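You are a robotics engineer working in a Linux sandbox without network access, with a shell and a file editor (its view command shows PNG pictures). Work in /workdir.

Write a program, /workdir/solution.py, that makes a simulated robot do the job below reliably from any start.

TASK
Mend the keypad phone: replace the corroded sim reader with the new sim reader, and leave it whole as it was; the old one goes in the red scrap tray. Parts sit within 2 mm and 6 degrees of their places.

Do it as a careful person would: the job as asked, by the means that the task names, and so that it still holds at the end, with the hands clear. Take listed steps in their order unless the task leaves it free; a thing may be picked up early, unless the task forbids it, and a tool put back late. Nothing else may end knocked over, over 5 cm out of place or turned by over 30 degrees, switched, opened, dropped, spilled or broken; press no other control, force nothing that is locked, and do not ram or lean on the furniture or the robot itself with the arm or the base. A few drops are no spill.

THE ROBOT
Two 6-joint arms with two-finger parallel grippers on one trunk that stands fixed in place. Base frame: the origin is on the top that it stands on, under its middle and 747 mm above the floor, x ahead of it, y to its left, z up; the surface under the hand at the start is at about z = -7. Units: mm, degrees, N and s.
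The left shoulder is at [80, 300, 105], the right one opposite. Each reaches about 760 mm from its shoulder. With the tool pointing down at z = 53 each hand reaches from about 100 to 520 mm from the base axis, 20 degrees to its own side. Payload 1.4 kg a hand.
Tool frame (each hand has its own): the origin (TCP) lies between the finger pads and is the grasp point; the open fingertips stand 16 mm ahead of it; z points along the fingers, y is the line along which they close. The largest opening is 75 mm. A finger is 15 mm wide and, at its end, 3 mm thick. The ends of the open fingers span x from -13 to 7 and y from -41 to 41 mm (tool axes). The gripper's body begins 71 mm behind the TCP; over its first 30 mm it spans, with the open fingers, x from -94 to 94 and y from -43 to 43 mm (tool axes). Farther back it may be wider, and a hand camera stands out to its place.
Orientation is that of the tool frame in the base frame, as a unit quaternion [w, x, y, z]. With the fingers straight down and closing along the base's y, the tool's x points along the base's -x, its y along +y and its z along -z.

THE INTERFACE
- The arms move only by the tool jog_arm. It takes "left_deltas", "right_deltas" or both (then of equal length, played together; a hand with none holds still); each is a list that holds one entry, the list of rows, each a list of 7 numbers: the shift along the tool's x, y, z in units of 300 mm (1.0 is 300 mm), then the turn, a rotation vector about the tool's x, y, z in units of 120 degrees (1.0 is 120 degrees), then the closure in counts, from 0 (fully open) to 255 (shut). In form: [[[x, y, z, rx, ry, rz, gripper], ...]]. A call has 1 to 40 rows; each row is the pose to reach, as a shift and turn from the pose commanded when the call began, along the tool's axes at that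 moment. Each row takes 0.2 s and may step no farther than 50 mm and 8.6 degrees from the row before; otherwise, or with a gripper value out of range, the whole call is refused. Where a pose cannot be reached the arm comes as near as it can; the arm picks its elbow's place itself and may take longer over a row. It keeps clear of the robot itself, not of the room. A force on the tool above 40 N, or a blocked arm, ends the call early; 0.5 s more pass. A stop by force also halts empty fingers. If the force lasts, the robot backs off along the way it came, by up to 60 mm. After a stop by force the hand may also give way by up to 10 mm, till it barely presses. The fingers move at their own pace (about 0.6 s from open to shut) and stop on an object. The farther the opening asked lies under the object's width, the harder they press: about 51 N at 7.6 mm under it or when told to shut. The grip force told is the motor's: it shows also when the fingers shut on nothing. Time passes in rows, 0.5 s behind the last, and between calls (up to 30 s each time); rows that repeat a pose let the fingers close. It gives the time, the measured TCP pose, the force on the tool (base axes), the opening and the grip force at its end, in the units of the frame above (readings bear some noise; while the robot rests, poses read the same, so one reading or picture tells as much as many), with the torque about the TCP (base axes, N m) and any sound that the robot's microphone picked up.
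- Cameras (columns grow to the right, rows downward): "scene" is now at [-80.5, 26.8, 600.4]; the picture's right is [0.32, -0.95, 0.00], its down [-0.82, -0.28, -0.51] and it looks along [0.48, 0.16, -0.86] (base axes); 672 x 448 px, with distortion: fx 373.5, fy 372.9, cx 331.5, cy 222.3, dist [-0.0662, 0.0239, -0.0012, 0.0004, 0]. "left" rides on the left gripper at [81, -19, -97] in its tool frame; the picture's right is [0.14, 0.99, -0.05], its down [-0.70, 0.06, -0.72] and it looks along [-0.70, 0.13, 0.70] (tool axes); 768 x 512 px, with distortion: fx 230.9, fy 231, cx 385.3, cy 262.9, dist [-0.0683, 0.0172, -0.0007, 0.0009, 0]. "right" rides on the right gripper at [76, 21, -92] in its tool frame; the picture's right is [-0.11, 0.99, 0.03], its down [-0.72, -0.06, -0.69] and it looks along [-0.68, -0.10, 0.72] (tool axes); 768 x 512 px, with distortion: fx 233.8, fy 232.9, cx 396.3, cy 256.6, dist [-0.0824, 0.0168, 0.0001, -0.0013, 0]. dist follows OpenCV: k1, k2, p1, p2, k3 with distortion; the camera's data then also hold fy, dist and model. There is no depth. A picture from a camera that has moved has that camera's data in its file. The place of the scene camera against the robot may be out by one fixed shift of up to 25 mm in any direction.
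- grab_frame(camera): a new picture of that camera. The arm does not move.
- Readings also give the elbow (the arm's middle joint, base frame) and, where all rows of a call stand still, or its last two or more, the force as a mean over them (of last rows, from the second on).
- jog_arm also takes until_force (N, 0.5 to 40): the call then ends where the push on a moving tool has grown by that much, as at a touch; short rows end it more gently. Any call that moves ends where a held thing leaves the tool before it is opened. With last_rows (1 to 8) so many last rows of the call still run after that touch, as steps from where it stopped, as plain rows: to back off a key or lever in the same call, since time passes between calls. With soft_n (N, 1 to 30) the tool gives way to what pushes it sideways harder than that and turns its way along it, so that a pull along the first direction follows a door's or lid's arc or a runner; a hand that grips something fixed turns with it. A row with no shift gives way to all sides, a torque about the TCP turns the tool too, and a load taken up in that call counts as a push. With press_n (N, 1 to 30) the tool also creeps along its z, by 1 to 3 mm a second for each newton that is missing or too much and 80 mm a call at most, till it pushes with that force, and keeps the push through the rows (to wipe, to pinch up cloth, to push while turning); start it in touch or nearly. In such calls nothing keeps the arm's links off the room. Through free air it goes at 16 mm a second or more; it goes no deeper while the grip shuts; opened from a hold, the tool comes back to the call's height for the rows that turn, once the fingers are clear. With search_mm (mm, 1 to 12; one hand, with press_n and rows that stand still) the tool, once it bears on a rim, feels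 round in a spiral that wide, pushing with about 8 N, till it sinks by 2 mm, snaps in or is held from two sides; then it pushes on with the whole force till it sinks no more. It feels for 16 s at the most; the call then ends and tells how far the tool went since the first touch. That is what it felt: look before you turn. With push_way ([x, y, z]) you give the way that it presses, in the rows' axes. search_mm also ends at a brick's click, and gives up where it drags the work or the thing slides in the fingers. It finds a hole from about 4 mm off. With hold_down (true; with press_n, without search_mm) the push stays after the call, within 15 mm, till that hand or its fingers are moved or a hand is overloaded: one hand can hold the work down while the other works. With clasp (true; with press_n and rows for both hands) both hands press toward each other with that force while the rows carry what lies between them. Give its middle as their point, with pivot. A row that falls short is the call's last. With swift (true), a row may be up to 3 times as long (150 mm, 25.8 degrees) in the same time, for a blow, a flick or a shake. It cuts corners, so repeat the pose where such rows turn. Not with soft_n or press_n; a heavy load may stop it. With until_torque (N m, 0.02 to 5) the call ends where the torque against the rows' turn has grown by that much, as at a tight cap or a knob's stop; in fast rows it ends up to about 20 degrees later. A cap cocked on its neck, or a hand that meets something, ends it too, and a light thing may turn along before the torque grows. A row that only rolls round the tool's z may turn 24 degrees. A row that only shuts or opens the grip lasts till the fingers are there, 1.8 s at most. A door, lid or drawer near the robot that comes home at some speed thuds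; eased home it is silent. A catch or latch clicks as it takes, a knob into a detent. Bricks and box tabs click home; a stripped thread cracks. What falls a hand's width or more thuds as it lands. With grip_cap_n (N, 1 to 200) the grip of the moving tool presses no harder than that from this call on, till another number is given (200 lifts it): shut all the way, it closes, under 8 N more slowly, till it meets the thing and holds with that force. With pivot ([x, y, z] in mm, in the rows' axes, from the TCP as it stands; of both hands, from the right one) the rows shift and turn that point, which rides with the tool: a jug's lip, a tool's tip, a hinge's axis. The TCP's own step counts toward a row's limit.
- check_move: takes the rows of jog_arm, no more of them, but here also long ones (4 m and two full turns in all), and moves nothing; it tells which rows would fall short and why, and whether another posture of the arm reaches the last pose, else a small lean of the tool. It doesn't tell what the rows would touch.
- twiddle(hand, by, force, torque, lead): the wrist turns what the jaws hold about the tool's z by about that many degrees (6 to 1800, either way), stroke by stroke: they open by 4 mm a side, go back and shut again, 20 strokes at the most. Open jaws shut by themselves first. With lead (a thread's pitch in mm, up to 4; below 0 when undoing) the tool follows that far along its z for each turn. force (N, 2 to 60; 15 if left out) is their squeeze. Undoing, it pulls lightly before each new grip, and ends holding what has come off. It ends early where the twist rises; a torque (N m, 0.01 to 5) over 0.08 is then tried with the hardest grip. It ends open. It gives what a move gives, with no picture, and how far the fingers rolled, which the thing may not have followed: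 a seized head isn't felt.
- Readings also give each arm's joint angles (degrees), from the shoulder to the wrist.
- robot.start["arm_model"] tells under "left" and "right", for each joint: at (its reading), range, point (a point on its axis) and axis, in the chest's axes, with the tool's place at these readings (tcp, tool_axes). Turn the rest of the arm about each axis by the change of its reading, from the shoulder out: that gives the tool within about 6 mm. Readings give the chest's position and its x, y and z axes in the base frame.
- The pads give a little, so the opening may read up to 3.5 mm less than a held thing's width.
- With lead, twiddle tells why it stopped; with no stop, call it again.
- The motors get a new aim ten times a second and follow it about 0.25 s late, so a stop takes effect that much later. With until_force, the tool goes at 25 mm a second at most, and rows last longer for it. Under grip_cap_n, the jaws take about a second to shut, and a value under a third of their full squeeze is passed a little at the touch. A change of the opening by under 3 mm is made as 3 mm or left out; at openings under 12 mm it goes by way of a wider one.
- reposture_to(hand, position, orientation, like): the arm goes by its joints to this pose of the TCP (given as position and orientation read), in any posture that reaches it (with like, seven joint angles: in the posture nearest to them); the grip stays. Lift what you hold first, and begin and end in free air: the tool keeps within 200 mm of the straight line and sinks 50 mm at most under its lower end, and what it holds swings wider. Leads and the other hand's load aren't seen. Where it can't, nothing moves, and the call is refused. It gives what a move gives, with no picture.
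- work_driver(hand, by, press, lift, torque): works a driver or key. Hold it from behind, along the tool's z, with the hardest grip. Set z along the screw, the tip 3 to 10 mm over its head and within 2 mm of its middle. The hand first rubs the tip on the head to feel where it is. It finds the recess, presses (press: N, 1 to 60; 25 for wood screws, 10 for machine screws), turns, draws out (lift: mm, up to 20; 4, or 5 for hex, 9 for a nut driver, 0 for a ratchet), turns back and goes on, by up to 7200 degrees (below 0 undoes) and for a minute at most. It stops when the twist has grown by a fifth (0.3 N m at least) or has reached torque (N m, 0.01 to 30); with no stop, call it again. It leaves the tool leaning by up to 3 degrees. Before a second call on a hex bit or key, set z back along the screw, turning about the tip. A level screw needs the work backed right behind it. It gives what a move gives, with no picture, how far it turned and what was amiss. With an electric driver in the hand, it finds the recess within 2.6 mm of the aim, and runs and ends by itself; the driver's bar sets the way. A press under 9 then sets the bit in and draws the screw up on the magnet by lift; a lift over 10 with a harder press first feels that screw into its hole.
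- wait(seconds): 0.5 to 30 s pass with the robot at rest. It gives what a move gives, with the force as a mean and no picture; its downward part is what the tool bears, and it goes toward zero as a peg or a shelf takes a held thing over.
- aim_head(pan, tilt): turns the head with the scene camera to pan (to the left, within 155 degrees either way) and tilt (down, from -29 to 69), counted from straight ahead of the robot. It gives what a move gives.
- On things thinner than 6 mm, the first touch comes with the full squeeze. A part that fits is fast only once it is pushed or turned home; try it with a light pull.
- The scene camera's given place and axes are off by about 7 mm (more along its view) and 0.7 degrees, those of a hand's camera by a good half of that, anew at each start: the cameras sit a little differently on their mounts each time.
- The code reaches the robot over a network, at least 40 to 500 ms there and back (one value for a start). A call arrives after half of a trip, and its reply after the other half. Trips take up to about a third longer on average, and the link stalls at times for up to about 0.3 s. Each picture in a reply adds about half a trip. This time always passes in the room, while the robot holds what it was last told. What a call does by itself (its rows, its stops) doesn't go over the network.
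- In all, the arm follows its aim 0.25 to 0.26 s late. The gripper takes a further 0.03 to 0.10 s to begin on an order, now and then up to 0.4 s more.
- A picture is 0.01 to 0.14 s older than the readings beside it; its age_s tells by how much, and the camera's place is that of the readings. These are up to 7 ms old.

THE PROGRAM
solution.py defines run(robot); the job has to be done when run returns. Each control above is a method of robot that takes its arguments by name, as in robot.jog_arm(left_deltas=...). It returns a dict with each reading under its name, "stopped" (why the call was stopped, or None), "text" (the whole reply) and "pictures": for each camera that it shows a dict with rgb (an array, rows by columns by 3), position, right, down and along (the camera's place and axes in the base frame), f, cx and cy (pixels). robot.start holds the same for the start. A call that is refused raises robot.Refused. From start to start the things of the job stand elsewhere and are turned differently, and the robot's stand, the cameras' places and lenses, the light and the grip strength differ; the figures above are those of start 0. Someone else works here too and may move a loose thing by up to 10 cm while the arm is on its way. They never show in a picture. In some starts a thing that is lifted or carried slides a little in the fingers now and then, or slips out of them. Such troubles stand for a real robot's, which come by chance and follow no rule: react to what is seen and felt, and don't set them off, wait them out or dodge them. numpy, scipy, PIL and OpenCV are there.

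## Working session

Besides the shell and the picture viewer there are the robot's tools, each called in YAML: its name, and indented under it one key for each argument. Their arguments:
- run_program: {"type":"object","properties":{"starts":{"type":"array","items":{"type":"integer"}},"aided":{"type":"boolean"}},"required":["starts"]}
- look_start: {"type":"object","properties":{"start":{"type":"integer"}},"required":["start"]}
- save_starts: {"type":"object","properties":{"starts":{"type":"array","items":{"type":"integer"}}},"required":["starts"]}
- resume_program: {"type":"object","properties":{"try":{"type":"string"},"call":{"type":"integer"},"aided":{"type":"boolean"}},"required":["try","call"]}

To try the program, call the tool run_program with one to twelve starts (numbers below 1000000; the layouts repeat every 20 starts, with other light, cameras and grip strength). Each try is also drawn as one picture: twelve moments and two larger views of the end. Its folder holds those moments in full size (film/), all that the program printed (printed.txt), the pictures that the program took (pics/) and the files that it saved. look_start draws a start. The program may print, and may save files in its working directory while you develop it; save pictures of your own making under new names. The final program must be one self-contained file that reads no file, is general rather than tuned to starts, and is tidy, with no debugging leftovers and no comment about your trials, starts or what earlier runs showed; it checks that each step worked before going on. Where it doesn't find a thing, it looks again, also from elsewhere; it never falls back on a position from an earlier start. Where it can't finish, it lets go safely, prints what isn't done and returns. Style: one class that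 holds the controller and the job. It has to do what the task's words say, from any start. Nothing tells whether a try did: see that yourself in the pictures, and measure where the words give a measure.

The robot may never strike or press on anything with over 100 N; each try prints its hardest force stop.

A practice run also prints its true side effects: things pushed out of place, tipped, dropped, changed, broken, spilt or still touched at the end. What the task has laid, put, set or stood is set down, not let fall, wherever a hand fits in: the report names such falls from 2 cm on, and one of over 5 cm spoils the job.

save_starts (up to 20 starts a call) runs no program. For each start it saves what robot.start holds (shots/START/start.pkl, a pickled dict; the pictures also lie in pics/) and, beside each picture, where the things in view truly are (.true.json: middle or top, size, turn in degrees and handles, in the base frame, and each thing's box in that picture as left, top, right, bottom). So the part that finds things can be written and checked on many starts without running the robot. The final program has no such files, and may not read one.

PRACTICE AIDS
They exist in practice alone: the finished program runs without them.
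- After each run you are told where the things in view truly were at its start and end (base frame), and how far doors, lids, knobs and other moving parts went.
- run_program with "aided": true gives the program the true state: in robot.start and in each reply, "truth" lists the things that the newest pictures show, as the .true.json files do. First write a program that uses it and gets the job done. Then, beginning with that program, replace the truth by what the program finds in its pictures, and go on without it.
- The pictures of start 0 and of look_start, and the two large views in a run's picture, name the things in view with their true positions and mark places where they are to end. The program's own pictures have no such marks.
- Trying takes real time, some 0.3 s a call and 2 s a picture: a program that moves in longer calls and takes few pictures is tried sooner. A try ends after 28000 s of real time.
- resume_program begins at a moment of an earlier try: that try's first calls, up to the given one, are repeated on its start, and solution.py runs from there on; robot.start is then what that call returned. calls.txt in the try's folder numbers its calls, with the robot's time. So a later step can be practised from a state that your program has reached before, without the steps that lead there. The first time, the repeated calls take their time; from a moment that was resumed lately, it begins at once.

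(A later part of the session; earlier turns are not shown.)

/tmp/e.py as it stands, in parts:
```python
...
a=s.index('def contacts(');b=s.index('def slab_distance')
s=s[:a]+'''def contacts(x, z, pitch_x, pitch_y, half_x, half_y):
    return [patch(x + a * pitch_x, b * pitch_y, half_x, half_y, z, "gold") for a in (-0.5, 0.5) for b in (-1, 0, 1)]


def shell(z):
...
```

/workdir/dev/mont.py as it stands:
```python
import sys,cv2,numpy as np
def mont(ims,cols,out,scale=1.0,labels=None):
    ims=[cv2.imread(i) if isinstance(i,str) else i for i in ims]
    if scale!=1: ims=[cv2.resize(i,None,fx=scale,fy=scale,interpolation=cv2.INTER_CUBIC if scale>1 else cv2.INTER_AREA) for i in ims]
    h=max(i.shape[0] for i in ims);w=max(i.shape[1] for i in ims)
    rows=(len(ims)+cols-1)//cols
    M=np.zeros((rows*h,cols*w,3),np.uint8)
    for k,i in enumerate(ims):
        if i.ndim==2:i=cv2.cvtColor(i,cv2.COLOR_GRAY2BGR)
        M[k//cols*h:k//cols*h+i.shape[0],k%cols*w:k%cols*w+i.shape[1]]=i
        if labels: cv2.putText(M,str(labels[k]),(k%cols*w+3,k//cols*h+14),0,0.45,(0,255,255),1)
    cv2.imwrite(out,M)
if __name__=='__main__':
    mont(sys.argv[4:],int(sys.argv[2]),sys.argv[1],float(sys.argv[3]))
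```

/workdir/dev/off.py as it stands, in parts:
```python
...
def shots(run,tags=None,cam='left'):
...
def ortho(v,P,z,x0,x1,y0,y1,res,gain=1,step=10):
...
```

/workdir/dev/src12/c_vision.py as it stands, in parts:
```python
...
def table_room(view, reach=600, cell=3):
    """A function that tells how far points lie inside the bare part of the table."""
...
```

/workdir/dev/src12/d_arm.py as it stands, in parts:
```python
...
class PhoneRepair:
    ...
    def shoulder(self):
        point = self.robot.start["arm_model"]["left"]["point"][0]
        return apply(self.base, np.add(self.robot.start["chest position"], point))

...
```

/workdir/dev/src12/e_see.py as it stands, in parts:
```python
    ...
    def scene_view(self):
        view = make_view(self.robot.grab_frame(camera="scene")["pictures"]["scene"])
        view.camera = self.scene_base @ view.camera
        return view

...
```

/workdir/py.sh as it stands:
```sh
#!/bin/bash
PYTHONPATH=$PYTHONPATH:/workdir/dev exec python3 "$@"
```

```bash
cd /workdir && cat dev/off.py dev/trial.py dev/ed.py dev/t6.py; ls dev; ls runs
```

```text
"""offline access to logged runs"""
import sys,glob,pickle,os
os.environ.setdefault('OMP_NUM_THREADS','1')
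sys.path.insert(0,'/workdir/dev')
for _f in sorted(glob.glob('/workdir/src/*.py')): pass
exec(''.join(open(f).read() for f in sorted(glob.glob('/workdir/src/*.py'))))
from mont import mont
np.set_printoptions(precision=2,suppress=True,linewidth=200)
PhoneRepair.note=lambda s,*a:print(*[round(x,2) if isinstance(x,float) else x for x in a]) if getattr(s,'loud',0) else None
class Fake:
    def __init__(s,start):s.start=start;s.pic=start
    def grab_frame(s,camera):
        p=s.pic['pictures'][camera]
        return {'pictures':{camera:{**p,'rgb':cv2.imdecode(p['rgb'],1) if p['rgb'].ndim<3 else p['rgb']}}}
    def aim_head(s,**k):pass
def shots(run,tags=None,cam='left'):
    log=pickle.load(open(f'/workdir/runs/{run}/log.pkl','rb'));out=[];truth={}
    for i,(tag,r) in enumerate(log):
        if 'left_position' in r:last=r
        for t in r.get('truth') or []:truth[t['name']]=t
        if r.get('call')=='grab_frame' and cam in r['pictures'] and (tags is None or (i in tags if isinstance(tags,(list,range)) else tags in tag)):
            j=PhoneRepair(Fake(log[0][1]));j.robot.pic=r;vars(j).update(pickle.loads(r['state']));j.reply=last;j.tag=tag;j.i=i;j.truth=dict(truth);j.run_name=run
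            out.append(j)
    return out
def runs(n):return sorted((os.path.basename(d) for d in glob.glob(f'/workdir/runs/{n:03d}_*')),key=lambda r:int(r.split('start')[1]))
def ortho(v,P,z,x0,x1,y0,y1,res,gain=1,step=10):
    xs=np.arange(x0,x1,1/res);ys=np.arange(y1,y0,-1/res);G=np.stack([*np.meshgrid(xs,ys),np.full((len(ys),len(xs)),z)],-1)
    im=np.ascontiguousarray(np.clip(255*(np.maximum(sample(v.rgb,project(v,apply(inv(v.camera)@P,G))),0)/255)**(1/gain),0,255).astype(np.uint8)[...,::-1])
    if step:
      for x in np.arange(np.ceil(x0/step)*step,x1,step):
        cv2.putText(im,'%d'%x,(int((x-x0)*res)-8,10),0,.35,(0,255,255))
        for y in np.arange(np.ceil(y0/step)*step,y1,step):
            cv2.circle(im,(int(round((x-x0)*res)),int(round((y1-y)*res))),1,(255,0,255),-1);cv2.putText(im,'%d'%y,(0,int((y1-y)*res)+3),0,.35,(0,255,255))
    return im
def draw(v,pts=(),crop=None,k=2,gain=1):
    im=np.ascontiguousarray((255*(v.rgb/255)**(1/gain)).astype(np.uint8)[...,::-1])
    x0,y0,x1,y1=[int(c) for c in crop] if crop is not None else (0,0,*v.size)
    im=cv2.warpAffine(im,np.array([[k,0,k*(.5-x0)-.5],[0,k,k*(.5-y0)-.5]]),(int((x1-x0)*k),int((y1-y0)*k)),flags=cv2.INTER_CUBIC)
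    for U,c in zip(pts,[(0,255,255),(255,0,255),(0,0,255),(255,255,0),(0,255,0)]*3):
        for u in U:
            if abs(u).max()<3000:cv2.circle(im,tuple(int(round(x)) for x in((u-(x0,y0)+.5)*k-.5)*8),8,c,-1,cv2.LINE_AA,3)
    return im
def around(v,p,a,b=None):
    c=project(v,apply(inv(v.camera),p));b=b or a;return(c[0]-a,c[1]-b,c[0]+a,c[1]+b)
def S(k):return np.diag([k,k,k,1.])
import json,time
def start(n):
    st=pickle.load(open(f'/workdir/shots/{n}/start.pkl','rb'));T=json.load(open(glob.glob(f'/workdir/shots/{n}/**/*scene*.true.json',recursive=True)[0]));T=T if isinstance(T,list) else T.get('things',T)
    return st,{t['name']:t for t in T}
STARTS=sorted(int(d) for d in os.listdir('/workdir/shots'))


import pickle, time, traceback
np.set_printoptions(precision=2, suppress=True, linewidth=250)
NOTES = []


def fmt(a):
    if isinstance(a, np.ndarray): return '[' + ' '.join('%.2f' % x for x in a.ravel()) + ']'
    return '%.2f' % a if isinstance(a, float) else str(a)


class Tap:
    def __init__(s, robot):
        s.r = robot; s.start = robot.start; s.Refused = robot.Refused; s.log = [('start', robot.start)]; s.truth = {}; s.job = None
    def __getattr__(s, name):
        def call(**kw):
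            rep = getattr(s.r, name)(**kw); r = dict(rep); r['call'] = name
            r['state'] = pickle.dumps({k: v for k, v in vars(s.job).items() if k not in ('robot', 'reply')})
            r['pictures'] = {c: {**p, 'rgb': cv2.imencode('.png', np.asarray(p['rgb']))[1]} for c, p in (rep.get('pictures') or {}).items()}
            tag = '/'.join(f.name for f in traceback.extract_stack() if hasattr(PhoneRepair, f.name) and f.name not in ('run', 'jog', 'drive', 'snap'))
            s.log.append((tag, r))
            x = [l for l in rep['text'].split('\n') if not l.startswith(('left_', 'right_', 'left joints', 'right joints', 'chest', 'head', 'time', 'taken', 'every row', 'stops so far'))]
            if x or rep['stopped']: NOTES.append(f"{len(s.log) - 1} ! {tag} {rep['stopped']} {x}")
            return rep
        return call


def note(s, *a):
    NOTES.append(' '.join(map(fmt, (len(s.robot.log) - 1, *a, '| hand', numbers(s.hand), 'F', s.reply['left_ft_force'], 'w', s.opening, 't', s.reply['time_s']))))


PhoneRepair.note = note


def run(robot):
    t = Tap(robot); s = t.job = PhoneRepair(t)
    try:
        s.run()
    except Exception:
        print(traceback.format_exc()[-700:])
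    finally:
        pickle.dump(t.log, open('log.pkl', 'wb')); open('notes.txt', 'w').write('\n'.join(NOTES) + '\n')
import glob
def rep(old,new,count=1):
    hits=[f for f in glob.glob('/workdir/src/*.py') if old in open(f).read()]
    assert len(hits)==1,(hits,old)
    s=open(hits[0]).read();assert s.count(old)==count,(s.count(old),old)
    open(hits[0],'w').write(s.replace(old,new))
def fun(name,new):
    """replace a whole function or method"""
    import re
    for f in glob.glob('/workdir/src/*.py'):
        s=open(f).read();m=re.search(r'^( *)def '+name+r'\(',s,re.M)
        if m:
            ind=len(m.group(1));e=re.compile(r'\n+(?= {0,%d}[^ \n])'%ind).search(s,m.end());e=e.start() if e else len(s.rstrip('\n'))
            new=new.strip('\n')
            open(f,'w').write(s[:m.start()]+new+s[e:] if new else s[:m.start()]+s[e:].lstrip('\n'));return
    raise KeyError(name)
from off import *
for n in STARTS:
    st,T=start(n)
    j=PhoneRepair(Fake(st));N=[];j.note=lambda *a:N.append(a)
    t=time.time()
    try:
        j.find_phone();p=inv(j.base);c=T['teal back cover']
        print(n,numbers(p),c.get('top',c.get('middle')),[np.round(a[1:5],2) for a in N],round(time.time()-t,1))
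    except RuntimeError as e:print(n,e,[np.round(a[1:5],2) for a in N])
ba1.py
base.py
e1.py
e2.py
e3.py
e4.py
e5.py
e5r.py
e6r.py
e7.py
ed.py
fing.py
held.py
j2.py
j3.py
kc.py
kin.py
kin_body.py
mont.py
mv.py
off.py
off8.py
pics.py
plot.py
poses8.pkl
shape.py
src10
src11
src12
src8
steps.py
t1.py
t10.py
t11.py
t12.py
t2.py
t3.py
t4.py
t5.py
t6.py
t7.py
t8.py
t9.py
trial.py
true0.pkl
true6.pkl
true9.pkl
vis.py
002_start1
003_start0
004_start0
004_start6
004_start9
005_start0
005_start6
005_start9
006_start0
007_start0
008_start0
008_start6
008_start9
009_start0
009_start6
009_start9
010_start0
010_start3
010_start6
010_start9
011_start0
011_start1
011_start13
011_start3
011_start6
011_start9
012_start10
012_start12
012_start14
012_start15
012_start16
012_start17
012_start18
012_start2
012_start4
012_start5
012_start7
012_start8
```

```bash
cd /workdir && for r in runs/011_* runs/012_*; do echo $r; grep -h "parked" $r/notes.txt | cut -c1-150; done; ls runs/012_start7; cat runs/012_start7/printed.txt | tail -30
```

```text
runs/011_start0
53 parked [-118.81 -96.20 10.91 2.11 1.00 0.16] | hand [-119.04 -95.68 5.21 2.06 1.31 -0.14] F [-3.4, 5.6, 4.7] w 46.80 t 71.20
79 parked [-209.60 4.00 5.50 2.42 -0.05 0.23] | hand [-210.54 4.41 1.84 2.13 -0.31 0.03] F [-1.1, 4.7, 4.9] w 31.40 t 105.10
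runs/011_start1
50 parked [-120.17 -96.83 11.52 1.42 0.73 0.06] | hand [-120.98 -96.52 5.22 1.14 0.89 -0.12] F [-1.9, 4.1, 4.1] w 46.20 t 63.60
83 parked [-230.54 -25.82 5.73 1.76 0.38 0.06] | hand [-229.92 -25.65 1.63 1.51 0.05 0.20] F [-1.3, 3.9, 3.7] w 31.00 t 103.60
runs/011_start13
47 parked [-147.87 -257.62 15.57 0.75 -0.57 -0.06] | hand [-148.57 -257.39 8.59 0.80 -0.33 0.00] F [-0.6, 5.4, 4.1] w 49.90 t 74.20
75 parked [-98.71 -94.71 5.67 2.58 0.31 0.61] | hand [-98.04 -94.44 1.58 2.13 -0.48 0.80] F [-1.6, 2.8, 5.0] w 33.30 t 119.40
runs/011_start3
55 parked [-84.09 112.66 10.96 2.16 1.34 0.06] | hand [-84.87 112.98 7.02 1.86 2.05 0.09] F [-2.9, 3.1, 3.9] w 47.10 t 76.10
82 parked [-118.79 -86.07 4.32 1.50 -0.08 0.32] | hand [-117.76 -85.80 0.06 1.04 -0.36 0.54] F [-1.6, 5.0, 3.5] w 31.50 t 111.90
runs/011_start6
49 parked [-130.59 -95.34 13.14 2.22 0.93 -0.44] | hand [-130.13 -94.95 5.55 2.21 1.23 -0.38] F [-1.4, 2.4, 1.8] w 46.30 t 75.30
77 parked [-109.85 -175.27 3.95 1.60 0.08 -0.05] | hand [-109.11 -175.08 -0.55 1.42 0.02 -0.23] F [0.0, 2.2, 3.9] w 30.90 t 119.20
runs/011_start9
62 parked [49.11 121.64 11.41 1.53 0.74 0.43] | hand [49.35 122.04 3.51 1.49 0.56 0.40] F [-5.3, 4.4, 4.4] w 46.30 t 93.60
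93 parked [-167.49 50.72 3.89 1.07 -0.04 -0.30] | hand [-166.87 50.98 -0.26 1.03 -0.67 -0.46] F [-0.8, 1.4, 3.1] w 30.90 t 136.30
runs/012_start10
49 parked [-210.08 -16.07 14.32 1.41 0.15 -0.46] | hand [-209.65 -15.77 5.86 1.29 0.45 -0.86] F [-1.4, 5.9, 3.2] w 49.90 t 72.80
77 parked [-188.89 72.36 6.81 0.81 0.27 -0.68] | hand [-188.93 72.57 2.28 0.64 -0.91 -0.89] F [-1.8, 3.4, 4.7] w 33.40 t 108.20
runs/012_start12
49 parked [-148.87 92.84 15.42 1.64 -0.00 -0.12] | hand [-148.27 93.05 7.87 1.30 -0.15 -0.06] F [-2.0, 2.8, 4.7] w 49.00 t 80.70
114 parked [-208.26 -5.77 5.89 1.62 -0.14 -0.16] | hand [-209.63 -5.56 0.84 1.38 -0.55 -0.43] F [-0.1, 7.0, 5.0] w 32.80 t 187.60
runs/012_start14
64 parked [-182.45 53.75 12.76 1.76 1.04 0.14] | hand [-184.71 54.04 5.93 1.86 1.45 0.11] F [-3.0, 3.2, 3.9] w 48.10 t 102.90
92 parked [-1.33 111.65 4.88 0.81 0.51 0.34] | hand [-0.15 111.84 0.93 0.49 -0.65 0.47] F [-3.1, 1.9, 4.1] w 32.00 t 139.50
runs/012_start15
47 parked [37.68 121.77 11.92 1.54 0.78 0.33] | hand [37.87 122.23 3.97 1.42 0.82 0.57] F [-4.0, 2.0, 3.3] w 49.60 t 66.00
76 parked [-148.21 63.36 5.05 1.50 -0.45 -0.12] | hand [-147.51 63.74 1.46 0.95 -1.30 -0.06] F [-2.2, 5.0, 5.5] w 33.00 t 103.10
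runs/012_start16
53 parked [-121.22 -95.65 13.22 1.28 0.94 -0.26] | hand [-120.36 -95.38 5.76 1.30 1.63 -0.18] F [-1.4, 1.1, 3.5] w 46.30 t 89.20
82 parked [4.41 129.47 3.89 -0.63 1.39 0.32] | hand [4.82 129.50 -0.61 -0.78 0.47 0.17] F [-3.3, -0.5, 4.4] w 30.90 t 134.60
runs/012_start17
52 parked [-285.40 -6.28 9.96 2.44 -1.60 0.10] | hand [-287.13 -5.91 5.30 2.24 0.07 0.08] F [2.3, 4.3, 5.3] w 46.60 t 73.70
81 parked [-79.46 -85.98 3.77 2.18 0.40 0.34] | hand [-78.30 -85.78 -0.51 1.70 -0.33 0.49] F [-2.1, 4.5, 5.5] w 31.10 t 114.90
runs/012_start18
57 parked [27.97 149.96 11.43 0.56 1.61 0.44] | hand [27.51 150.20 3.30 0.65 2.59 0.49] F [-5.5, 1.3, 4.2] w 46.70 t 91.20
86 parked [-119.64 -86.48 4.12 2.02 0.76 0.26] | hand [-119.41 -86.31 0.38 1.57 0.05 -0.18] F [-2.4, 4.4, 3.5] w 31.10 t 134.30
runs/012_start2
55 parked [-131.83 102.18 12.19 1.73 1.30 -0.14] | hand [-132.61 102.50 6.27 1.20 1.60 0.10] F [-2.2, 1.8, 3.0] w 48.40 t 78.80
82 parked [-158.45 -47.16 5.58 1.31 0.35 0.18] | hand [-159.30 -46.94 1.49 0.86 -0.23 0.27] F [-1.3, 4.7, 5.0] w 32.20 t 114.50
runs/012_start4
55 parked [-202.42 -26.30 14.00 1.57 1.34 -0.05] | hand [-201.84 -25.89 7.66 1.83 1.33 -0.08] F [-1.5, 3.2, 1.5] w 48.30 t 76.70
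83 parked [-118.44 -97.78 4.50 1.04 0.71 -0.37] | hand [-118.03 -97.59 0.55 0.71 -0.53 -0.51] F [-2.2, 3.2, 3.7] w 32.20 t 111.60
runs/012_start5
47 parked [-159.36 74.83 11.31 1.89 0.83 -0.16] | hand [-159.72 75.26 3.22 1.89 1.45 -0.14] F [-3.2, 4.4, 3.5] w 45.70 t 73.60
75 parked [-198.20 -17.58 4.06 1.60 -0.42 -0.03] | hand [-196.83 -17.25 0.09 1.63 -0.92 0.01] F [-1.3, 6.0, 5.5] w 30.60 t 115.80
runs/012_start7
49 parked [-180.26 54.02 15.76 1.05 0.16 -0.08] | hand [-181.45 54.32 9.73 0.74 1.53 -0.40] F [-2.3, 3.8, 7.3] w 48.30 t 77.00
85 parked [-3.73 120.57 3.89 1.19 1.97 0.19] | hand [-3.27 120.75 -0.49 1.00 1.65 0.17] F [-4.9, 2.2, 4.7] w 32.20 t 133.40
runs/012_start8
50 parked [-207.61 -37.61 13.01 1.23 0.04 -0.23] | hand [-207.07 -37.39 5.92 1.14 0.72 -0.11] F [-1.8, 6.6, 3.6] w 48.30 t 83.70
86 parked [-169.35 63.27 6.66 0.98 -0.33 -0.37] | hand [-169.97 63.46 2.46 0.68 -0.62 -0.86] F [-0.9, 3.2, 4.1] w 32.30 t 143.50
calls.txt
film
film.png
log.pkl
notes.txt
pics
printed.txt
solution.py
The phone is mended.
```

```bash
cd /workdir && cat > dev/t13.py <<'E'
from off import *
ims=[]
for r in ['011_start9','012_start15','012_start18','012_start7','012_start14','012_start16','011_start13','012_start17']:
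    js=shots(r,'park','scene')
    j=js[-1];v=j.scene_view();room=table_room(v)
    im=ortho(v,np.eye(4),0,-400,250,-350,400,0.7,step=0)
    xs=np.arange(-400,250,1/.7);ys=np.arange(400,-350,-1/.7);G=np.stack(np.meshgrid(xs,ys),-1)
    m=room(G)>0
    im[m]=im[m]*0.7+np.array([0,70,0])
    for p in (j.shoulder,j.base[:3,3]):
        cv2.circle(im,(int((p[0]+400)*.7),int((400-p[1])*.7)),6,(0,0,255),2)
    for rad in (230,350):cv2.circle(im,(int((j.shoulder[0]+400)*.7),int((400-j.shoulder[1])*.7)),int(rad*.7),(0,0,255),1)
    cv2.putText(im,r,(5,20),0,.6,(0,255,255),2)
    ims.append(im)
cv2.imwrite('v/a.png',np.vstack([np.hstack(ims[:4]),np.hstack(ims[4:])]))
E
./py.sh dev/t13.py
```

```text
(no output)
```

View /workdir/v/a.png

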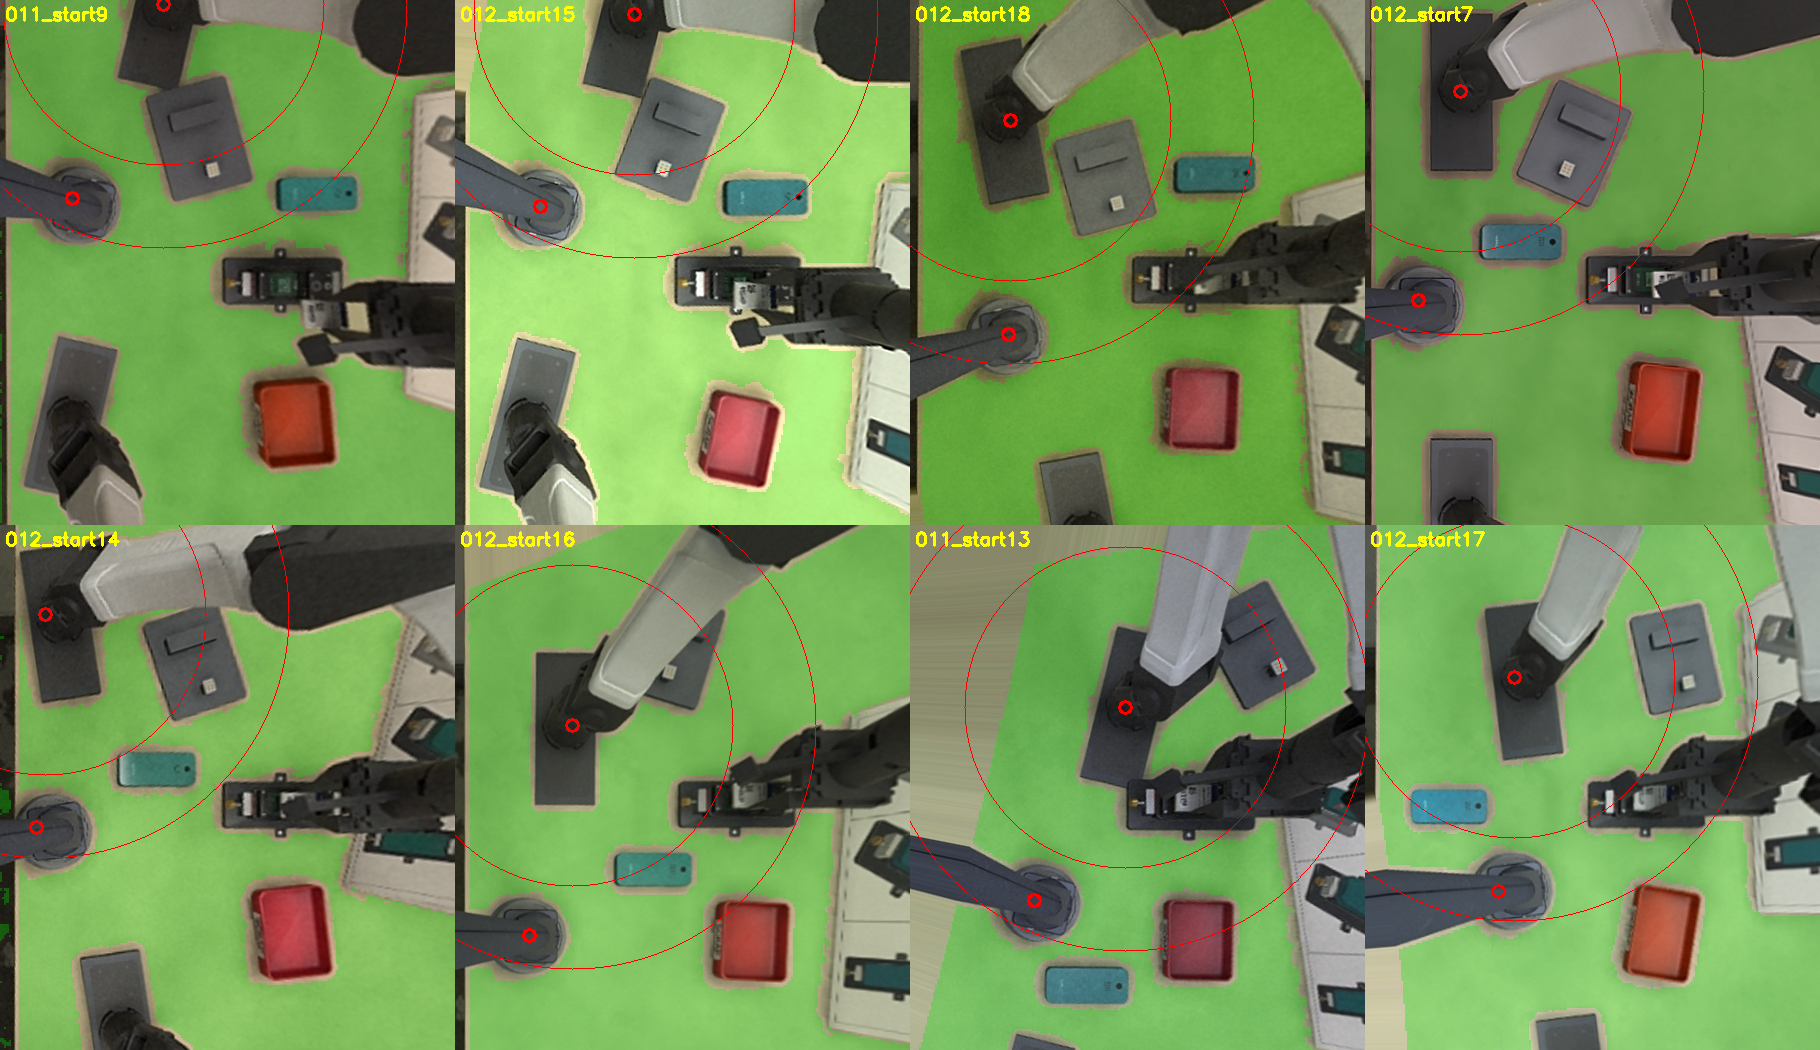

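```bash
cd /workdir && for r in runs/011_* runs/012_*; do echo "== $r"; grep -h -A3 -B3 "grip new reader" $r/notes.txt | grep -E "servo|hold|grip" | cut -d'|' -f1; grep -h "top new reader" $r/notes.txt | cut -d'|' -f1; done 2>&1 | head -120; cat n.sh
```

```text
== runs/011_start0
145 servo [0.39 -0.37 -0.27 0.10 0.67 -0.23] 
146 grip new reader 18.47 2.30 
147 hold [-0.28 0.47 2.59 -0.30 -0.61 0.24] 
140 top new reader -0.12 [-0.34 0.95 -0.12 0.06 0.37 0.05] 
191 top new reader 0.07 [0.01 0.68 0.07 -0.17 0.30 -0.15] 
== runs/011_start1
165 servo [0.19 -0.03 0.19 0.05 0.24 0.17] 
166 grip new reader 18.23 2.30 
167 hold [-0.20 -0.01 2.12 0.01 -0.25 -0.17] 
158 top new reader -0.50 [-1.02 -0.58 -0.50 -0.56 -0.20 -0.10] 
225 top new reader 0.16 [1.21 0.55 0.16 -1.38 -0.27 -0.09] 
== runs/011_start13
166 servo [-0.24 0.03 -0.19 -0.01 0.47 -0.08] 
167 grip new reader 19.69 2.30 
168 hold [0.11 -0.12 2.50 -0.21 -0.41 0.08] 
161 top new reader 0.75 [-0.67 -0.03 0.75 -1.32 0.76 0.15] 
216 top new reader -0.02 [-0.65 1.02 -0.02 -0.61 -0.46 -0.58] 
== runs/011_start3
149 servo [0.08 0.11 -0.47 -0.13 0.18 -0.13] 
150 grip new reader 18.59 2.30 
151 hold [0.05 0.07 2.95 0.06 -0.24 0.17] 
145 top new reader -0.19 [0.06 0.05 -0.19 -0.33 -0.85 0.25] 
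195 top new reader -0.02 [-0.97 -0.65 -0.02 -0.53 -0.48 -0.45] 
== runs/011_start6
162 servo [0.13 -0.52 -0.12 -0.10 0.32 -0.16] 
163 grip new reader 18.27 2.30 
164 hold [-0.46 0.69 2.43 0.16 -0.29 0.25] 
157 top new reader 0.07 [-0.66 -0.34 0.07 -0.60 0.01 0.09] 
212 top new reader 0.54 [0.76 -0.46 0.54 -0.09 -0.18 0.07] 
== runs/011_start9
164 servo [-0.09 -0.16 0.24 0.56 0.55 0.02] 
165 grip new reader 18.27 2.30 
166 hold [0.03 0.16 2.06 -0.69 -0.39 -0.04] 
160 top new reader 0.66 [-0.08 -0.62 0.66 -0.42 -0.42 -0.27] 
224 top new reader 0.27 [-2.44 0.24 0.27 0.77 0.17 -0.68] 
== runs/012_start10
140 servo [-0.06 -0.08 -0.12 0.58 0.52 0.10] 
141 grip new reader 19.69 2.30 
142 hold [-0.02 0.11 2.42 -0.20 -0.76 -0.10] 
135 top new reader 0.84 [0.64 0.46 0.84 -0.53 0.09 0.10] 
196 top new reader 0.22 [-0.24 -0.61 0.22 -0.16 -0.56 -0.21] 
== runs/012_start12
174 servo [-0.07 -0.13 0.20 0.59 0.23 -0.07] 
175 grip new reader 19.34 2.30 
176 hold [0.01 0.16 2.10 -0.51 -0.38 0.07] 
161 top new reader 1.12 [-0.67 0.63 1.12 -1.04 -0.15 -0.45] 
225 top new reader 0.92 [-0.63 0.63 0.92 -0.16 -0.01 -0.20] 
== runs/012_start14
149 servo [0.24 -0.12 0.16 0.10 0.27 -0.29] 
150 grip new reader 18.98 2.30 
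151 hold [-0.02 0.38 2.15 -0.19 -0.23 0.36] 
143 top new reader 0.63 [0.05 0.95 0.63 0.33 -0.28 0.11] 
193 top new reader 0.48 [2.09 1.99 0.48 -1.08 0.60 0.16] 
== runs/012_start15
135 servo [-0.52 -0.23 -0.16 0.05 0.61 0.41] 
136 grip new reader 19.57 2.30 
137 hold [0.38 0.39 2.46 0.18 -0.58 -0.41] 
127 top new reader 1.00 [0.11 0.99 1.00 0.01 -0.53 0.22] 
174 top new reader 0.37 [-0.50 -0.34 0.37 -0.49 1.12 -0.03] 
== runs/012_start16
154 servo [-0.59 -0.38 -0.04 0.04 -0.06 0.02] 
155 grip new reader 18.27 2.30 
156 hold [0.34 0.72 2.34 -0.06 0.03 -0.04] 
149 top new reader 0.62 [-0.75 0.42 0.62 0.56 3.06 0.21] 
196 top new reader 0.50 [-1.66 -1.14 0.50 0.11 -0.83 0.10] 
== runs/012_start17
137 servo [0.91 -0.30 0.37 -0.22 0.26 0.09] 
138 grip new reader 18.39 2.30 
139 hold [-0.86 0.49 1.94 0.15 -0.29 -0.09] 
132 top new reader 1.48 [-0.13 -0.55 1.48 -0.13 -0.15 0.27] 
176 top new reader 0.47 [-1.12 -0.92 0.47 -0.84 0.14 -0.12] 
== runs/012_start18
142 servo [0.33 -0.11 0.39 0.14 0.32 -0.10] 
143 grip new reader 18.43 2.30 
144 hold [-0.72 -0.03 1.90 -0.21 -0.26 -0.04] 
136 top new reader 0.10 [-1.39 -0.88 0.10 -0.05 0.15 -0.29] 
176 top new reader 0.40 [0.01 -0.07 0.40 -0.24 0.21 0.32] 
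== runs/012_start2
144 servo [0.61 -0.21 0.02 0.17 -0.05 -0.22] 
145 grip new reader 19.10 2.30 
146 hold [-0.72 0.04 2.30 -0.17 0.01 0.22] 
139 top new reader 0.32 [-0.25 0.73 0.32 0.71 0.22 -0.10] 
179 top new reader 0.41 [2.57 2.55 0.41 -0.08 0.29 0.54] 
== runs/012_start4
152 servo [-0.02 0.10 0.39 -0.07 0.15 0.20] 
153 grip new reader 19.06 2.30 
154 hold [-0.15 -0.06 1.56 -0.00 -0.08 -0.20] 
183 servo [-0.15 -0.02 -0.25 0.06 0.07 -0.27] 
184 grip new reader 19.06 2.30 
185 hold [0.03 -0.15 2.28 -0.11 0.05 0.28] 
143 top new reader 0.32 [-0.48 -0.47 0.32 -0.57 -0.06 -0.11] 
177 top new reader 0.08 [-0.73 -0.29 0.08 -0.62 1.15 -0.08] 
219 top new reader 0.44 [-0.70 -0.16 0.44 0.23 -0.22 -0.07] 
== runs/012_start5
130 servo [0.06 -0.04 -0.29 0.31 0.48 -0.16] 
131 grip new reader 18.03 2.30 
132 hold [-0.04 0.09 2.59 -0.52 -0.22 0.16] 
124 top new reader -0.09 [0.38 0.55 -0.09 -0.16 -0.03 0.15] 
175 top new reader -0.06 [-0.21 -0.07 -0.06 -0.31 -0.67 0.42] 
== runs/012_start7
144 servo [1.02 0.03 0.05 0.29 0.29 -0.21] 
145 grip new reader 19.06 2.30 
146 hold [-0.93 -0.44 2.24 -0.14 -0.38 0.21] 
139 top new reader 1.01 [-0.15 1.01 1.01 -0.63 -0.27 -0.07] 
184 top new reader 0.47 [-0.16 0.72 0.47 0.23 0.06 0.05] 
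== runs/012_start8
140 servo [0.91 -0.10 -0.15 0.54 -0.15 -0.28] 
141 grip new reader 19.06 2.30 
142 hold [-0.79 0.50 2.46 -0.42 0.39 0.28] 
135 top new reader -0.15 [-0.37 0.03 -0.15 0.74 -0.82 -0.24] 
174 top new reader 0.06 [2.47 0.89 0.06 -0.55 -0.27 0.71] 
#!/bin/bash
# n.sh run from to [pattern] ; H=1 keeps the hand pose
awk -v a=$2 -v b=$3 '$1>=a && $1<=b' /workdir/runs/$1/notes.txt | grep -vE "None ..stops so far" | grep -E "${4:-.}" | if [ -n "$H" ]; then sed 's/ t [0-9.]*$//'; else sed -E 's/ \| hand .* w ([0-9.]+) t .*/ w\1/'; fi | cut -c1-230
```

```bash
cd /workdir && grep -n "new reader" runs/012_start4/notes.txt | cut -c1-120 | head; H=1 ./n.sh 012_start4 120 215 | cut -c1-230
```

```text
67:131 recognise new reader [0.96 0.96 0.55 0.36 0.33 0.29 0.25 0.23 0.00] [-76.44 183.38 21.61 0.41 -0.75 33.05] | hand
68:135 see new reader 0.90 0.90 0.00 [-76.27 183.80 20.56 0.26 0.23 32.98] [0.17 0.42 -1.06 -0.42 0.88 -0.07] | hand [-7
69:143 top new reader 0.32 [-0.48 -0.47 0.32 -0.57 -0.06 -0.11] | hand [-76.42 183.14 20.88 -0.28 -0.00 32.87] F [-3.2, 
71:153 grip new reader 19.06 2.30 | hand [-76.32 183.78 19.32 -0.02 0.08 33.18] F [-0.4, 0.9, -0.1] w 18.60 t 218.80
75:155 TROUBLE new reader stopped in row 3 (left hand): the held thing left the tool; the commanded pose is now the meas
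77:165 recognise new reader [0.96 0.96 0.96 0.37 0.33 0.32 0.32 0.31 0.24] [-77.69 182.30 23.17 2.96 -2.84 34.56] | hand
78:169 see new reader 0.94 0.94 0.00 [-75.07 181.40 20.53 0.94 -0.16 33.19] [2.62 -0.91 -2.63 -2.66 1.98 -1.36] | hand [
79:177 top new reader 0.08 [-0.73 -0.29 0.08 -0.62 1.15 -0.08] | hand [-75.53 180.76 20.60 0.01 0.78 33.12] F [-3.2, 2.1
81:184 grip new reader 19.06 2.30 | hand [-75.21 181.48 18.32 0.12 -0.02 32.90] F [-1.0, 0.3, 0.0] w 18.60 t 266.40
92:196 entry new reader [0.28 -0.20 4.85 -0.22 -0.54 0.38] | hand [-13.74 -0.09 33.84 -0.37 -0.38 0.78] F [-0.2, -0.2, -
123 scrapped | hand [-6.47 -169.60 4.44 1.11 0.58 29.45] F [-3.9, 7.2, 3.0] w 18.60
127 recognise old reader [1.00 1.00 0.71 0.00 0.00 0.00 0.00 0.00 0.00] [-6.32 -170.64 6.33 -0.24 -0.62 29.43] | hand [-2.57 -173.75 73.36 -4.24 -3.54 29.37] F [-3.0, 5.9, -2.6] w 33.40
131 recognise new reader [0.96 0.96 0.55 0.36 0.33 0.29 0.25 0.23 0.00] [-76.44 183.38 21.61 0.41 -0.75 33.05] | hand [-13.69 174.86 66.27 0.35 -1.11 0.01] F [0.2, -0.1, -0.4] w 75.00
135 see new reader 0.90 0.90 0.00 [-76.27 183.80 20.56 0.26 0.23 32.98] [0.17 0.42 -1.06 -0.42 0.88 -0.07] | hand [-75.11 183.04 37.63 0.11 -0.46 32.43] F [-1.8, 0.3, 0.4] w 35.00
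143 top new reader 0.32 [-0.48 -0.47 0.32 -0.57 -0.06 -0.11] | hand [-76.42 183.14 20.88 -0.28 -0.00 32.87] F [-3.2, 0.7, 4.1] w 4.20
152 servo [-0.02 0.10 0.39 -0.07 0.15 0.20] | hand [-76.43 183.74 18.97 -0.02 0.16 33.18] F [-1.4, 1.6, 0.0] w 30.10
153 grip new reader 19.06 2.30 | hand [-76.32 183.78 19.32 -0.02 0.08 33.18] F [-0.4, 0.9, -0.1] w 18.60
154 hold [-0.15 -0.06 1.56 -0.00 -0.08 -0.20] | hand [-76.32 183.78 19.32 -0.02 0.08 33.18] F [-0.4, 0.9, -0.1] w 18.60
154 held 1.00 [0.05 -0.15 1.17 0.11 -0.13 -0.09] free [0.62 -0.00 0.39 0.42 -0.63 -0.05] | hand [-76.32 183.78 19.32 -0.02 0.08 33.18] F [-0.4, 0.9, -0.1] w 18.60
155 ! shift/pick/rise/glide stopped in row 3 (left hand): the held thing left the tool; the commanded pose is now the measured one ['stopped in row 3 (left hand): the held thing left the tool; the commanded pose is now the measure
155 TROUBLE new reader stopped in row 3 (left hand): the held thing left the tool; the commanded pose is now the measured one | hand [-76.58 183.77 43.56 0.07 0.05 33.18] F [0.4, -0.1, -0.3] w 0.00
161 slack [0.46 0.51 0.94 0.75 0.80 0.47] [0.00 -0.06 -0.32 0.04 -0.08 -0.10] | hand [-87.70 184.40 57.66 -0.89 1.57 33.24] F [5.4, -1.6, 1.1] w 0.00
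165 recognise new reader [0.96 0.96 0.96 0.37 0.33 0.32 0.32 0.31 0.24] [-77.69 182.30 23.17 2.96 -2.84 34.56] | hand [-90.83 183.54 61.88 -0.13 0.01 -0.01] F [0.1, 0.3, 0.6] w 74.60
169 see new reader 0.94 0.94 0.00 [-75.07 181.40 20.53 0.94 -0.16 33.19] [2.62 -0.91 -2.63 -2.66 1.98 -1.36] | hand [-76.95 181.27 37.67 -0.10 0.12 33.80] F [0.7, -0.3, 1.1] w 35.50
177 top new reader 0.08 [-0.73 -0.29 0.08 -0.62 1.15 -0.08] | hand [-75.53 180.76 20.60 0.01 0.78 33.12] F [-3.2, 2.1, 3.9] w 5.10
183 servo [-0.15 -0.02 -0.25 0.06 0.07 -0.27] | hand [-75.25 181.34 18.06 0.08 0.05 32.91] F [-2.8, 1.1, -1.5] w 30.20
184 grip new reader 19.06 2.30 | hand [-75.21 181.48 18.32 0.12 -0.02 32.90] F [-1.0, 0.3, 0.0] w 18.60
185 hold [0.03 -0.15 2.28 -0.11 0.05 0.28] | hand [-75.21 181.48 18.32 0.12 -0.02 32.90] F [-1.0, 0.3, 0.0] w 18.60
185 held 1.00 [0.78 -0.06 1.87 0.17 0.19 -0.25] free [1.55 0.13 0.83 0.72 -0.34 -0.26] | hand [-75.21 181.48 18.32 0.12 -0.02 32.90] F [-1.0, 0.3, 0.0] w 18.60
187 held 0.98 [0.67 -0.08 1.98 0.21 0.20 -0.23] free [1.17 0.05 1.30 0.83 -0.06 -0.23] | hand [-74.81 181.25 48.35 0.11 -0.17 32.90] F [-0.5, -0.3, 0.2] w 18.60
190 held 0.94 [0.54 -0.13 2.15 0.21 -0.16 -0.24] free [0.87 -0.05 1.70 0.81 -0.28 -0.20] | hand [-12.62 0.68 37.40 -0.49 -1.00 0.43] F [-0.7, 1.3, -1.4] w 18.60
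190 phone 0.94 [-1.06 -0.59 -0.07 -0.04 0.20 0.05] | hand [-13.68 0.08 37.33 -0.53 -0.80 0.48] F [-0.7, 1.3, -1.4] w 18.60
193 held 0.95 [0.57 -0.09 2.10 0.12 -0.33 -0.28] free [1.01 0.02 1.51 0.39 -0.76 -0.33] | hand [-13.32 -0.06 34.37 -0.54 -0.54 0.09] F [-1.4, 0.9, -1.3] w 18.60
193 phone 0.96 [0.46 0.24 -0.13 0.09 -0.11 -0.18] | hand [-12.85 0.19 34.24 -0.46 -0.65 -0.09] F [-1.4, 0.9, -1.3] w 18.60
196 held 0.95 [0.49 -0.12 2.20 0.15 -0.16 -0.40] free [0.72 -0.06 1.89 0.36 -0.43 -0.50] | hand [-13.87 -0.12 33.84 -0.37 -0.34 0.70] F [-0.2, -0.2, -1.0] w 18.60
196 phone 0.95 [0.12 0.03 0.00 0.00 -0.04 0.08] | hand [-13.74 -0.09 33.84 -0.37 -0.38 0.78] F [-0.2, -0.2, -1.0] w 18.60
196 servo [-0.29 0.03 0.15 -0.05 -0.06 0.38] | hand [-13.74 -0.09 33.84 -0.37 -0.38 0.78] F [-0.2, -0.2, -1.0] w 18.60
196 entry new reader [0.28 -0.20 4.85 -0.22 -0.54 0.38] | hand [-13.74 -0.09 33.84 -0.37 -0.38 0.78] F [-0.2, -0.2, -1.0] w 18.60
200 held 1.00 [0.66 -0.09 2.06 0.13 -0.15 -0.30] free [1.07 0.01 1.52 0.34 -0.60 -0.40] | hand [-14.89 0.18 28.33 -0.04 0.50 0.75] F [-3.2, 4.3, 3.0] w 18.60
200 phone 0.96 [0.58 -0.02 0.56 -0.04 -0.14 0.01] | hand [-14.31 0.16 28.89 -0.08 0.35 0.76] F [-3.2, 4.3, 3.0] w 18.60
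200 sunk new reader [-0.10 0.09 -0.25 0.05 0.20 0.46] | hand [-14.31 0.16 28.89 -0.08 0.35 0.76] F [-3.2, 4.3, 3.0] w 18.60
201 press 7 | hand [-13.81 0.10 28.40 -0.04 0.38 0.76] F [-3.6, 4.0, 6.2] w 18.60
203 held 1.00 [0.68 -0.08 2.01 0.16 -0.34 -0.26] free [1.31 0.08 1.17 0.55 -0.96 -0.26] | hand [-13.37 -0.16 29.00 -0.09 0.32 0.76] F [1.2, -1.4, 2.8] w 18.60
203 phone 0.95 [-0.96 0.29 -0.08 0.08 0.22 0.00] | hand [-14.33 0.13 28.92 -0.01 0.53 0.76] F [1.2, -1.4, 2.8] w 18.60
203 pressed new reader False [-0.08 0.06 -0.28 0.15 0.20 0.50] | hand [-14.33 0.13 28.92 -0.01 0.53 0.76] F [1.2, -1.4, 2.8] w 18.60
209 phone 0.96 [0.76 0.02 -0.57 -0.00 -0.17 -0.03] | hand [-14.61 0.42 42.66 -0.06 0.23 0.64] F [1.7, -0.4, -0.4] w 33.40
209 see new reader 0.95 0.95 0.00 [-13.55 0.07 30.87 0.06 0.23 0.10] [0.07 0.01 -0.05 -0.09 0.03 -0.40] | hand [-14.61 0.42 42.66 -0.06 0.23 0.64] F [1.7, -0.4, -0.4] w 33.40
213 phone 0.97 [-0.38 0.07 0.30 0.01 0.11 0.05] | hand [-14.66 0.59 44.25 -0.07 0.29 0.40] F [-0.7, -0.5, 0.2] w 33.40
213 see new reader 0.96 0.96 0.00 [-13.54 0.08 30.87 0.06 0.30 0.20] [0.01 0.01 -0.00 0.01 0.06 0.10] | hand [-14.66 0.59 44.25 -0.07 0.29 0.40] F [-0.7, -0.5, 0.2] w 33.40
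```

```bash
cd /workdir && for r in runs/011_* runs/012_*; do echo -n "$(basename $r) "; awk '$2=="grip"{n=$3} $2=="hold"{h=$5; f=1; next} f&&$2=="held"{printf "%s %s/%s  ", substr(n,1,3),h,$6; f=0} END{print ""}' $r/notes.txt; done; echo; for r in runs/011_* runs/012_*; do echo -n "$(basename $r) "; grep -h "fitted" $r/notes.txt | cut -d'|' -f1 | cut -d' ' -f3- | tr '\n' ';'; echo; done; grep -h "^[0-9]* ! " runs/012_*/notes.txt | cut -d' ' -f3- | cut -c1-150 | sed -E 's/[0-9.]+/N/g' | sort | uniq -c | sort -rn | head -40
```

```text
011_start0 cov 5.87/5.88  bat 3.58/3.46  old 3.37/3.49  new 2.59/2.47  bat 4.15/4.31  cov 6.44/7.15  
011_start1 cov 6.53/6.77  bat 4.30/3.76  old 2.25/2.36  new 2.12/2.16  bat 4.23/3.32  cov 7.69/7.02  
011_start13 cov 7.20/7.25  bat 4.00/3.82  old 2.60/2.65  new 2.50/2.15  bat 4.12/3.73  cov 5.94/5.44  
011_start3 cov 5.04/5.15  bat 4.08/3.86  old 2.86/3.13  new 2.95/2.83  bat 4.40/4.65  cov 6.89/6.01  
011_start6 cov 7.47/7.48  bat 4.03/4.07  old 2.27/2.57  new 2.43/2.34  bat 4.12/4.05  cov 7.53/6.69  
011_start9 cov 7.95/7.97  bat 3.90/3.52  old 1.93/1.99  new 2.06/2.05  bat 4.23/3.44  cov 7.17/6.78  
012_start10 cov 8.72/8.70  bat 4.25/4.29  old 2.48/2.71  new 2.42/2.13  bat 3.97/4.02  cov 7.82/7.52  
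012_start12 cov 7.65/7.51  bat 4.98/4.89  old 2.03/2.09  new 2.10/1.65  bat 3.64/3.13  cov 7.05/6.94  
012_start14 cov 7.08/7.03  bat 3.92/3.60  old 2.49/2.65  new 2.15/1.91  bat 4.22/3.85  cov 6.71/6.31  
012_start15 cov 8.03/8.32  bat 3.45/3.40  old 2.80/2.90  new 2.46/2.27  bat 4.45/4.36  cov 6.32/6.95  cov 5.73/5.76  
012_start16 cov 7.67/7.52  bat 4.35/4.14  old 2.04/2.10  new 2.34/2.37  bat 3.85/3.44  cov 7.10/6.66  
012_start17 cov 5.94/5.74  bat 4.18/4.00  old 2.06/2.21  new 1.94/1.44  bat 4.14/3.18  cov 7.05/5.01  
012_start18 cov 8.63/8.69  bat 3.62/3.44  old 2.87/3.03  new 1.90/1.73  bat 3.64/3.76  cov 6.69/7.12  
012_start2 cov 6.18/5.98  bat 4.04/3.85  old 2.59/2.68  new 2.30/1.85  bat 4.13/3.84  cov 6.15/5.33  
012_start4 cov 6.56/6.45  bat 3.70/3.70  old 2.45/2.48  new 1.56/1.17  new 2.28/1.87  bat 3.70/3.43  cov 7.61/7.32  
012_start5 cov 8.35/8.19  bat 3.97/3.88  old 2.53/2.73  new 2.59/2.23  bat 4.12/4.13  cov 7.69/7.15  
012_start7 cov 7.21/7.33  bat 4.23/4.00  old 2.15/2.34  new 2.24/2.05  bat 4.08/3.95  cov 6.65/5.14  
012_start8 cov 7.61/7.79  bat 4.05/3.83  old 2.55/2.77  new 2.46/2.33  bat 3.64/3.53  cov 6.13/5.93  

011_start0 new reader False 0.77 [0.18 -0.13 -0.71 0.50 -0.04 0.04] ;battery True 0.58 [0.10 0.29 -0.01 0.09 1.25 -0.12] ;cover True 0.46 [-0.23 0.03 0.14 -0.13 -0.21 0.32] ;
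011_start1 new reader False 0.68 [-0.49 0.18 0.28 1.12 -0.19 0.67] ;battery True 0.76 [0.03 0.18 -0.50 -0.17 -1.02 -0.05] ;cover True 0.80 [-0.36 -0.11 0.56 0.21 -0.03 -0.16] ;
011_start13 new reader False 0.39 [-0.32 0.07 0.03 0.75 0.37 -0.24] ;battery True 0.74 [0.18 0.15 -0.52 0.48 -0.15 0.52] ;cover True 0.14 [-0.05 0.06 0.03 0.03 -0.10 0.06] ;
011_start3 new reader False 0.28 [-0.14 -0.04 -0.16 0.55 0.63 0.02] ;battery True 0.87 [0.24 0.10 -0.65 0.46 -0.46 0.47] ;cover True 0.25 [-0.00 0.04 -0.02 -0.30 -0.22 -0.23] ;
011_start6 new reader False 0.62 [-0.42 0.16 0.37 0.08 0.31 0.51] ;battery True 0.46 [-0.09 -0.01 -0.35 0.31 0.30 -0.10] ;cover True 0.47 [0.09 0.00 -0.24 0.10 -0.33 -0.31] ;
011_start9 new reader False 0.77 [-0.57 0.26 0.41 0.16 0.32 0.28] ;battery True 0.74 [0.12 0.15 -0.43 0.57 -0.52 0.98] ;cover True 2.13 [1.32 -0.08 -0.94 1.02 0.23 -0.33] ;
012_start10 new reader False 0.51 [-0.34 -0.11 0.21 0.64 1.13 0.23] ;battery True 0.49 [-0.02 0.06 -0.31 0.51 -0.54 -0.16] ;cover True 0.45 [-0.14 0.12 -0.19 0.31 -0.11 -0.17] ;
012_start12 new reader False 1.06 [-0.69 0.17 0.73 0.59 0.23 -0.12] ;battery True 0.67 [0.00 -0.02 -0.34 0.78 -0.53 1.12] ;cover True 0.43 [-0.03 -0.14 -0.08 0.08 -0.46 0.24] ;
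012_start14 new reader False 0.80 [-0.61 -0.04 0.42 0.66 -0.39 0.09] ;battery True 0.39 [0.01 -0.02 -0.24 -0.02 -0.57 0.31] ;cover True 1.04 [-0.41 0.41 0.61 0.17 0.36 0.05] ;
012_start15 new reader False 0.28 [-0.05 0.07 -0.17 0.31 -0.99 0.57] ;battery True 0.43 [-0.13 0.05 -0.18 0.24 -0.56 -0.66] ;cover True 0.53 [-0.24 0.06 0.28 -0.02 0.00 -0.31] ;
012_start16 new reader False 0.61 [-0.41 0.06 0.36 -0.61 0.51 -0.43] ;battery True 0.31 [-0.05 -0.06 -0.16 -0.05 -0.37 -0.50] ;cover True 0.51 [-0.19 -0.01 0.36 -0.02 0.06 0.23] ;
012_start17 new reader False 0.81 [-0.55 0.21 0.48 0.65 0.13 0.29] ;battery True 0.34 [-0.23 0.01 -0.02 -0.04 -0.41 0.25] ;cover True 0.55 [-0.23 0.21 0.14 0.36 -0.08 -0.25] ;
012_start18 new reader False 0.35 [-0.08 0.29 -0.10 0.37 -0.31 -0.01] ;battery True 0.60 [-0.50 0.13 -0.01 0.27 -0.09 0.23] ;cover True 0.47 [-0.11 -0.04 -0.15 0.12 -0.23 -0.54] ;
012_start2 new reader False 0.31 [-0.18 -0.21 0.02 0.44 0.00 0.17] ;battery True 0.54 [-0.03 0.17 0.16 0.35 1.30 0.01] ;cover True 0.17 [-0.02 0.01 -0.04 -0.08 -0.19 0.15] ;
012_start4 new reader False 0.33 [-0.28 0.01 0.11 0.06 0.30 0.20] ;battery True 0.53 [-0.34 -0.05 0.24 0.25 0.06 0.44] ;cover True 0.29 [-0.12 -0.00 0.15 0.01 -0.12 0.17] ;
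012_start5 new reader False 0.36 [-0.25 0.07 0.09 0.46 1.07 -0.08] ;battery True 0.27 [-0.05 -0.02 -0.15 0.09 -0.45 -0.22] ;cover True 0.90 [-0.28 0.37 0.47 0.32 0.42 0.06] ;
012_start7 new reader False 0.89 [-0.60 -0.01 0.62 -0.26 0.16 0.35] ;battery True 0.36 [-0.26 -0.04 0.12 0.17 -0.27 -0.04] ;cover True 0.87 [-0.30 0.31 0.33 0.36 0.36 -0.45] ;
012_start8 new reader False 0.39 [-0.21 0.26 0.05 0.38 0.31 -0.52] ;battery True 0.61 [-0.02 -0.00 -0.40 0.32 -0.56 0.70] ;cover True 0.24 [-0.12 -0.02 0.05 0.12 -0.20 0.03] ;
     24 shift/pick/pull None ['heard: pop']
     24 shift/fit/press None ['heard: snap']
      1 shift/pick/rise/glide stopped in row N (left hand): the held thing left the tool; the commanded pose is now the measured one ['stopped in row N (left 
      1 shift/fit/lower_into_seat/servo/settle/step_joints stopped in row N (left hand): the held thing left the tool; the commanded pose is now the measured 
```

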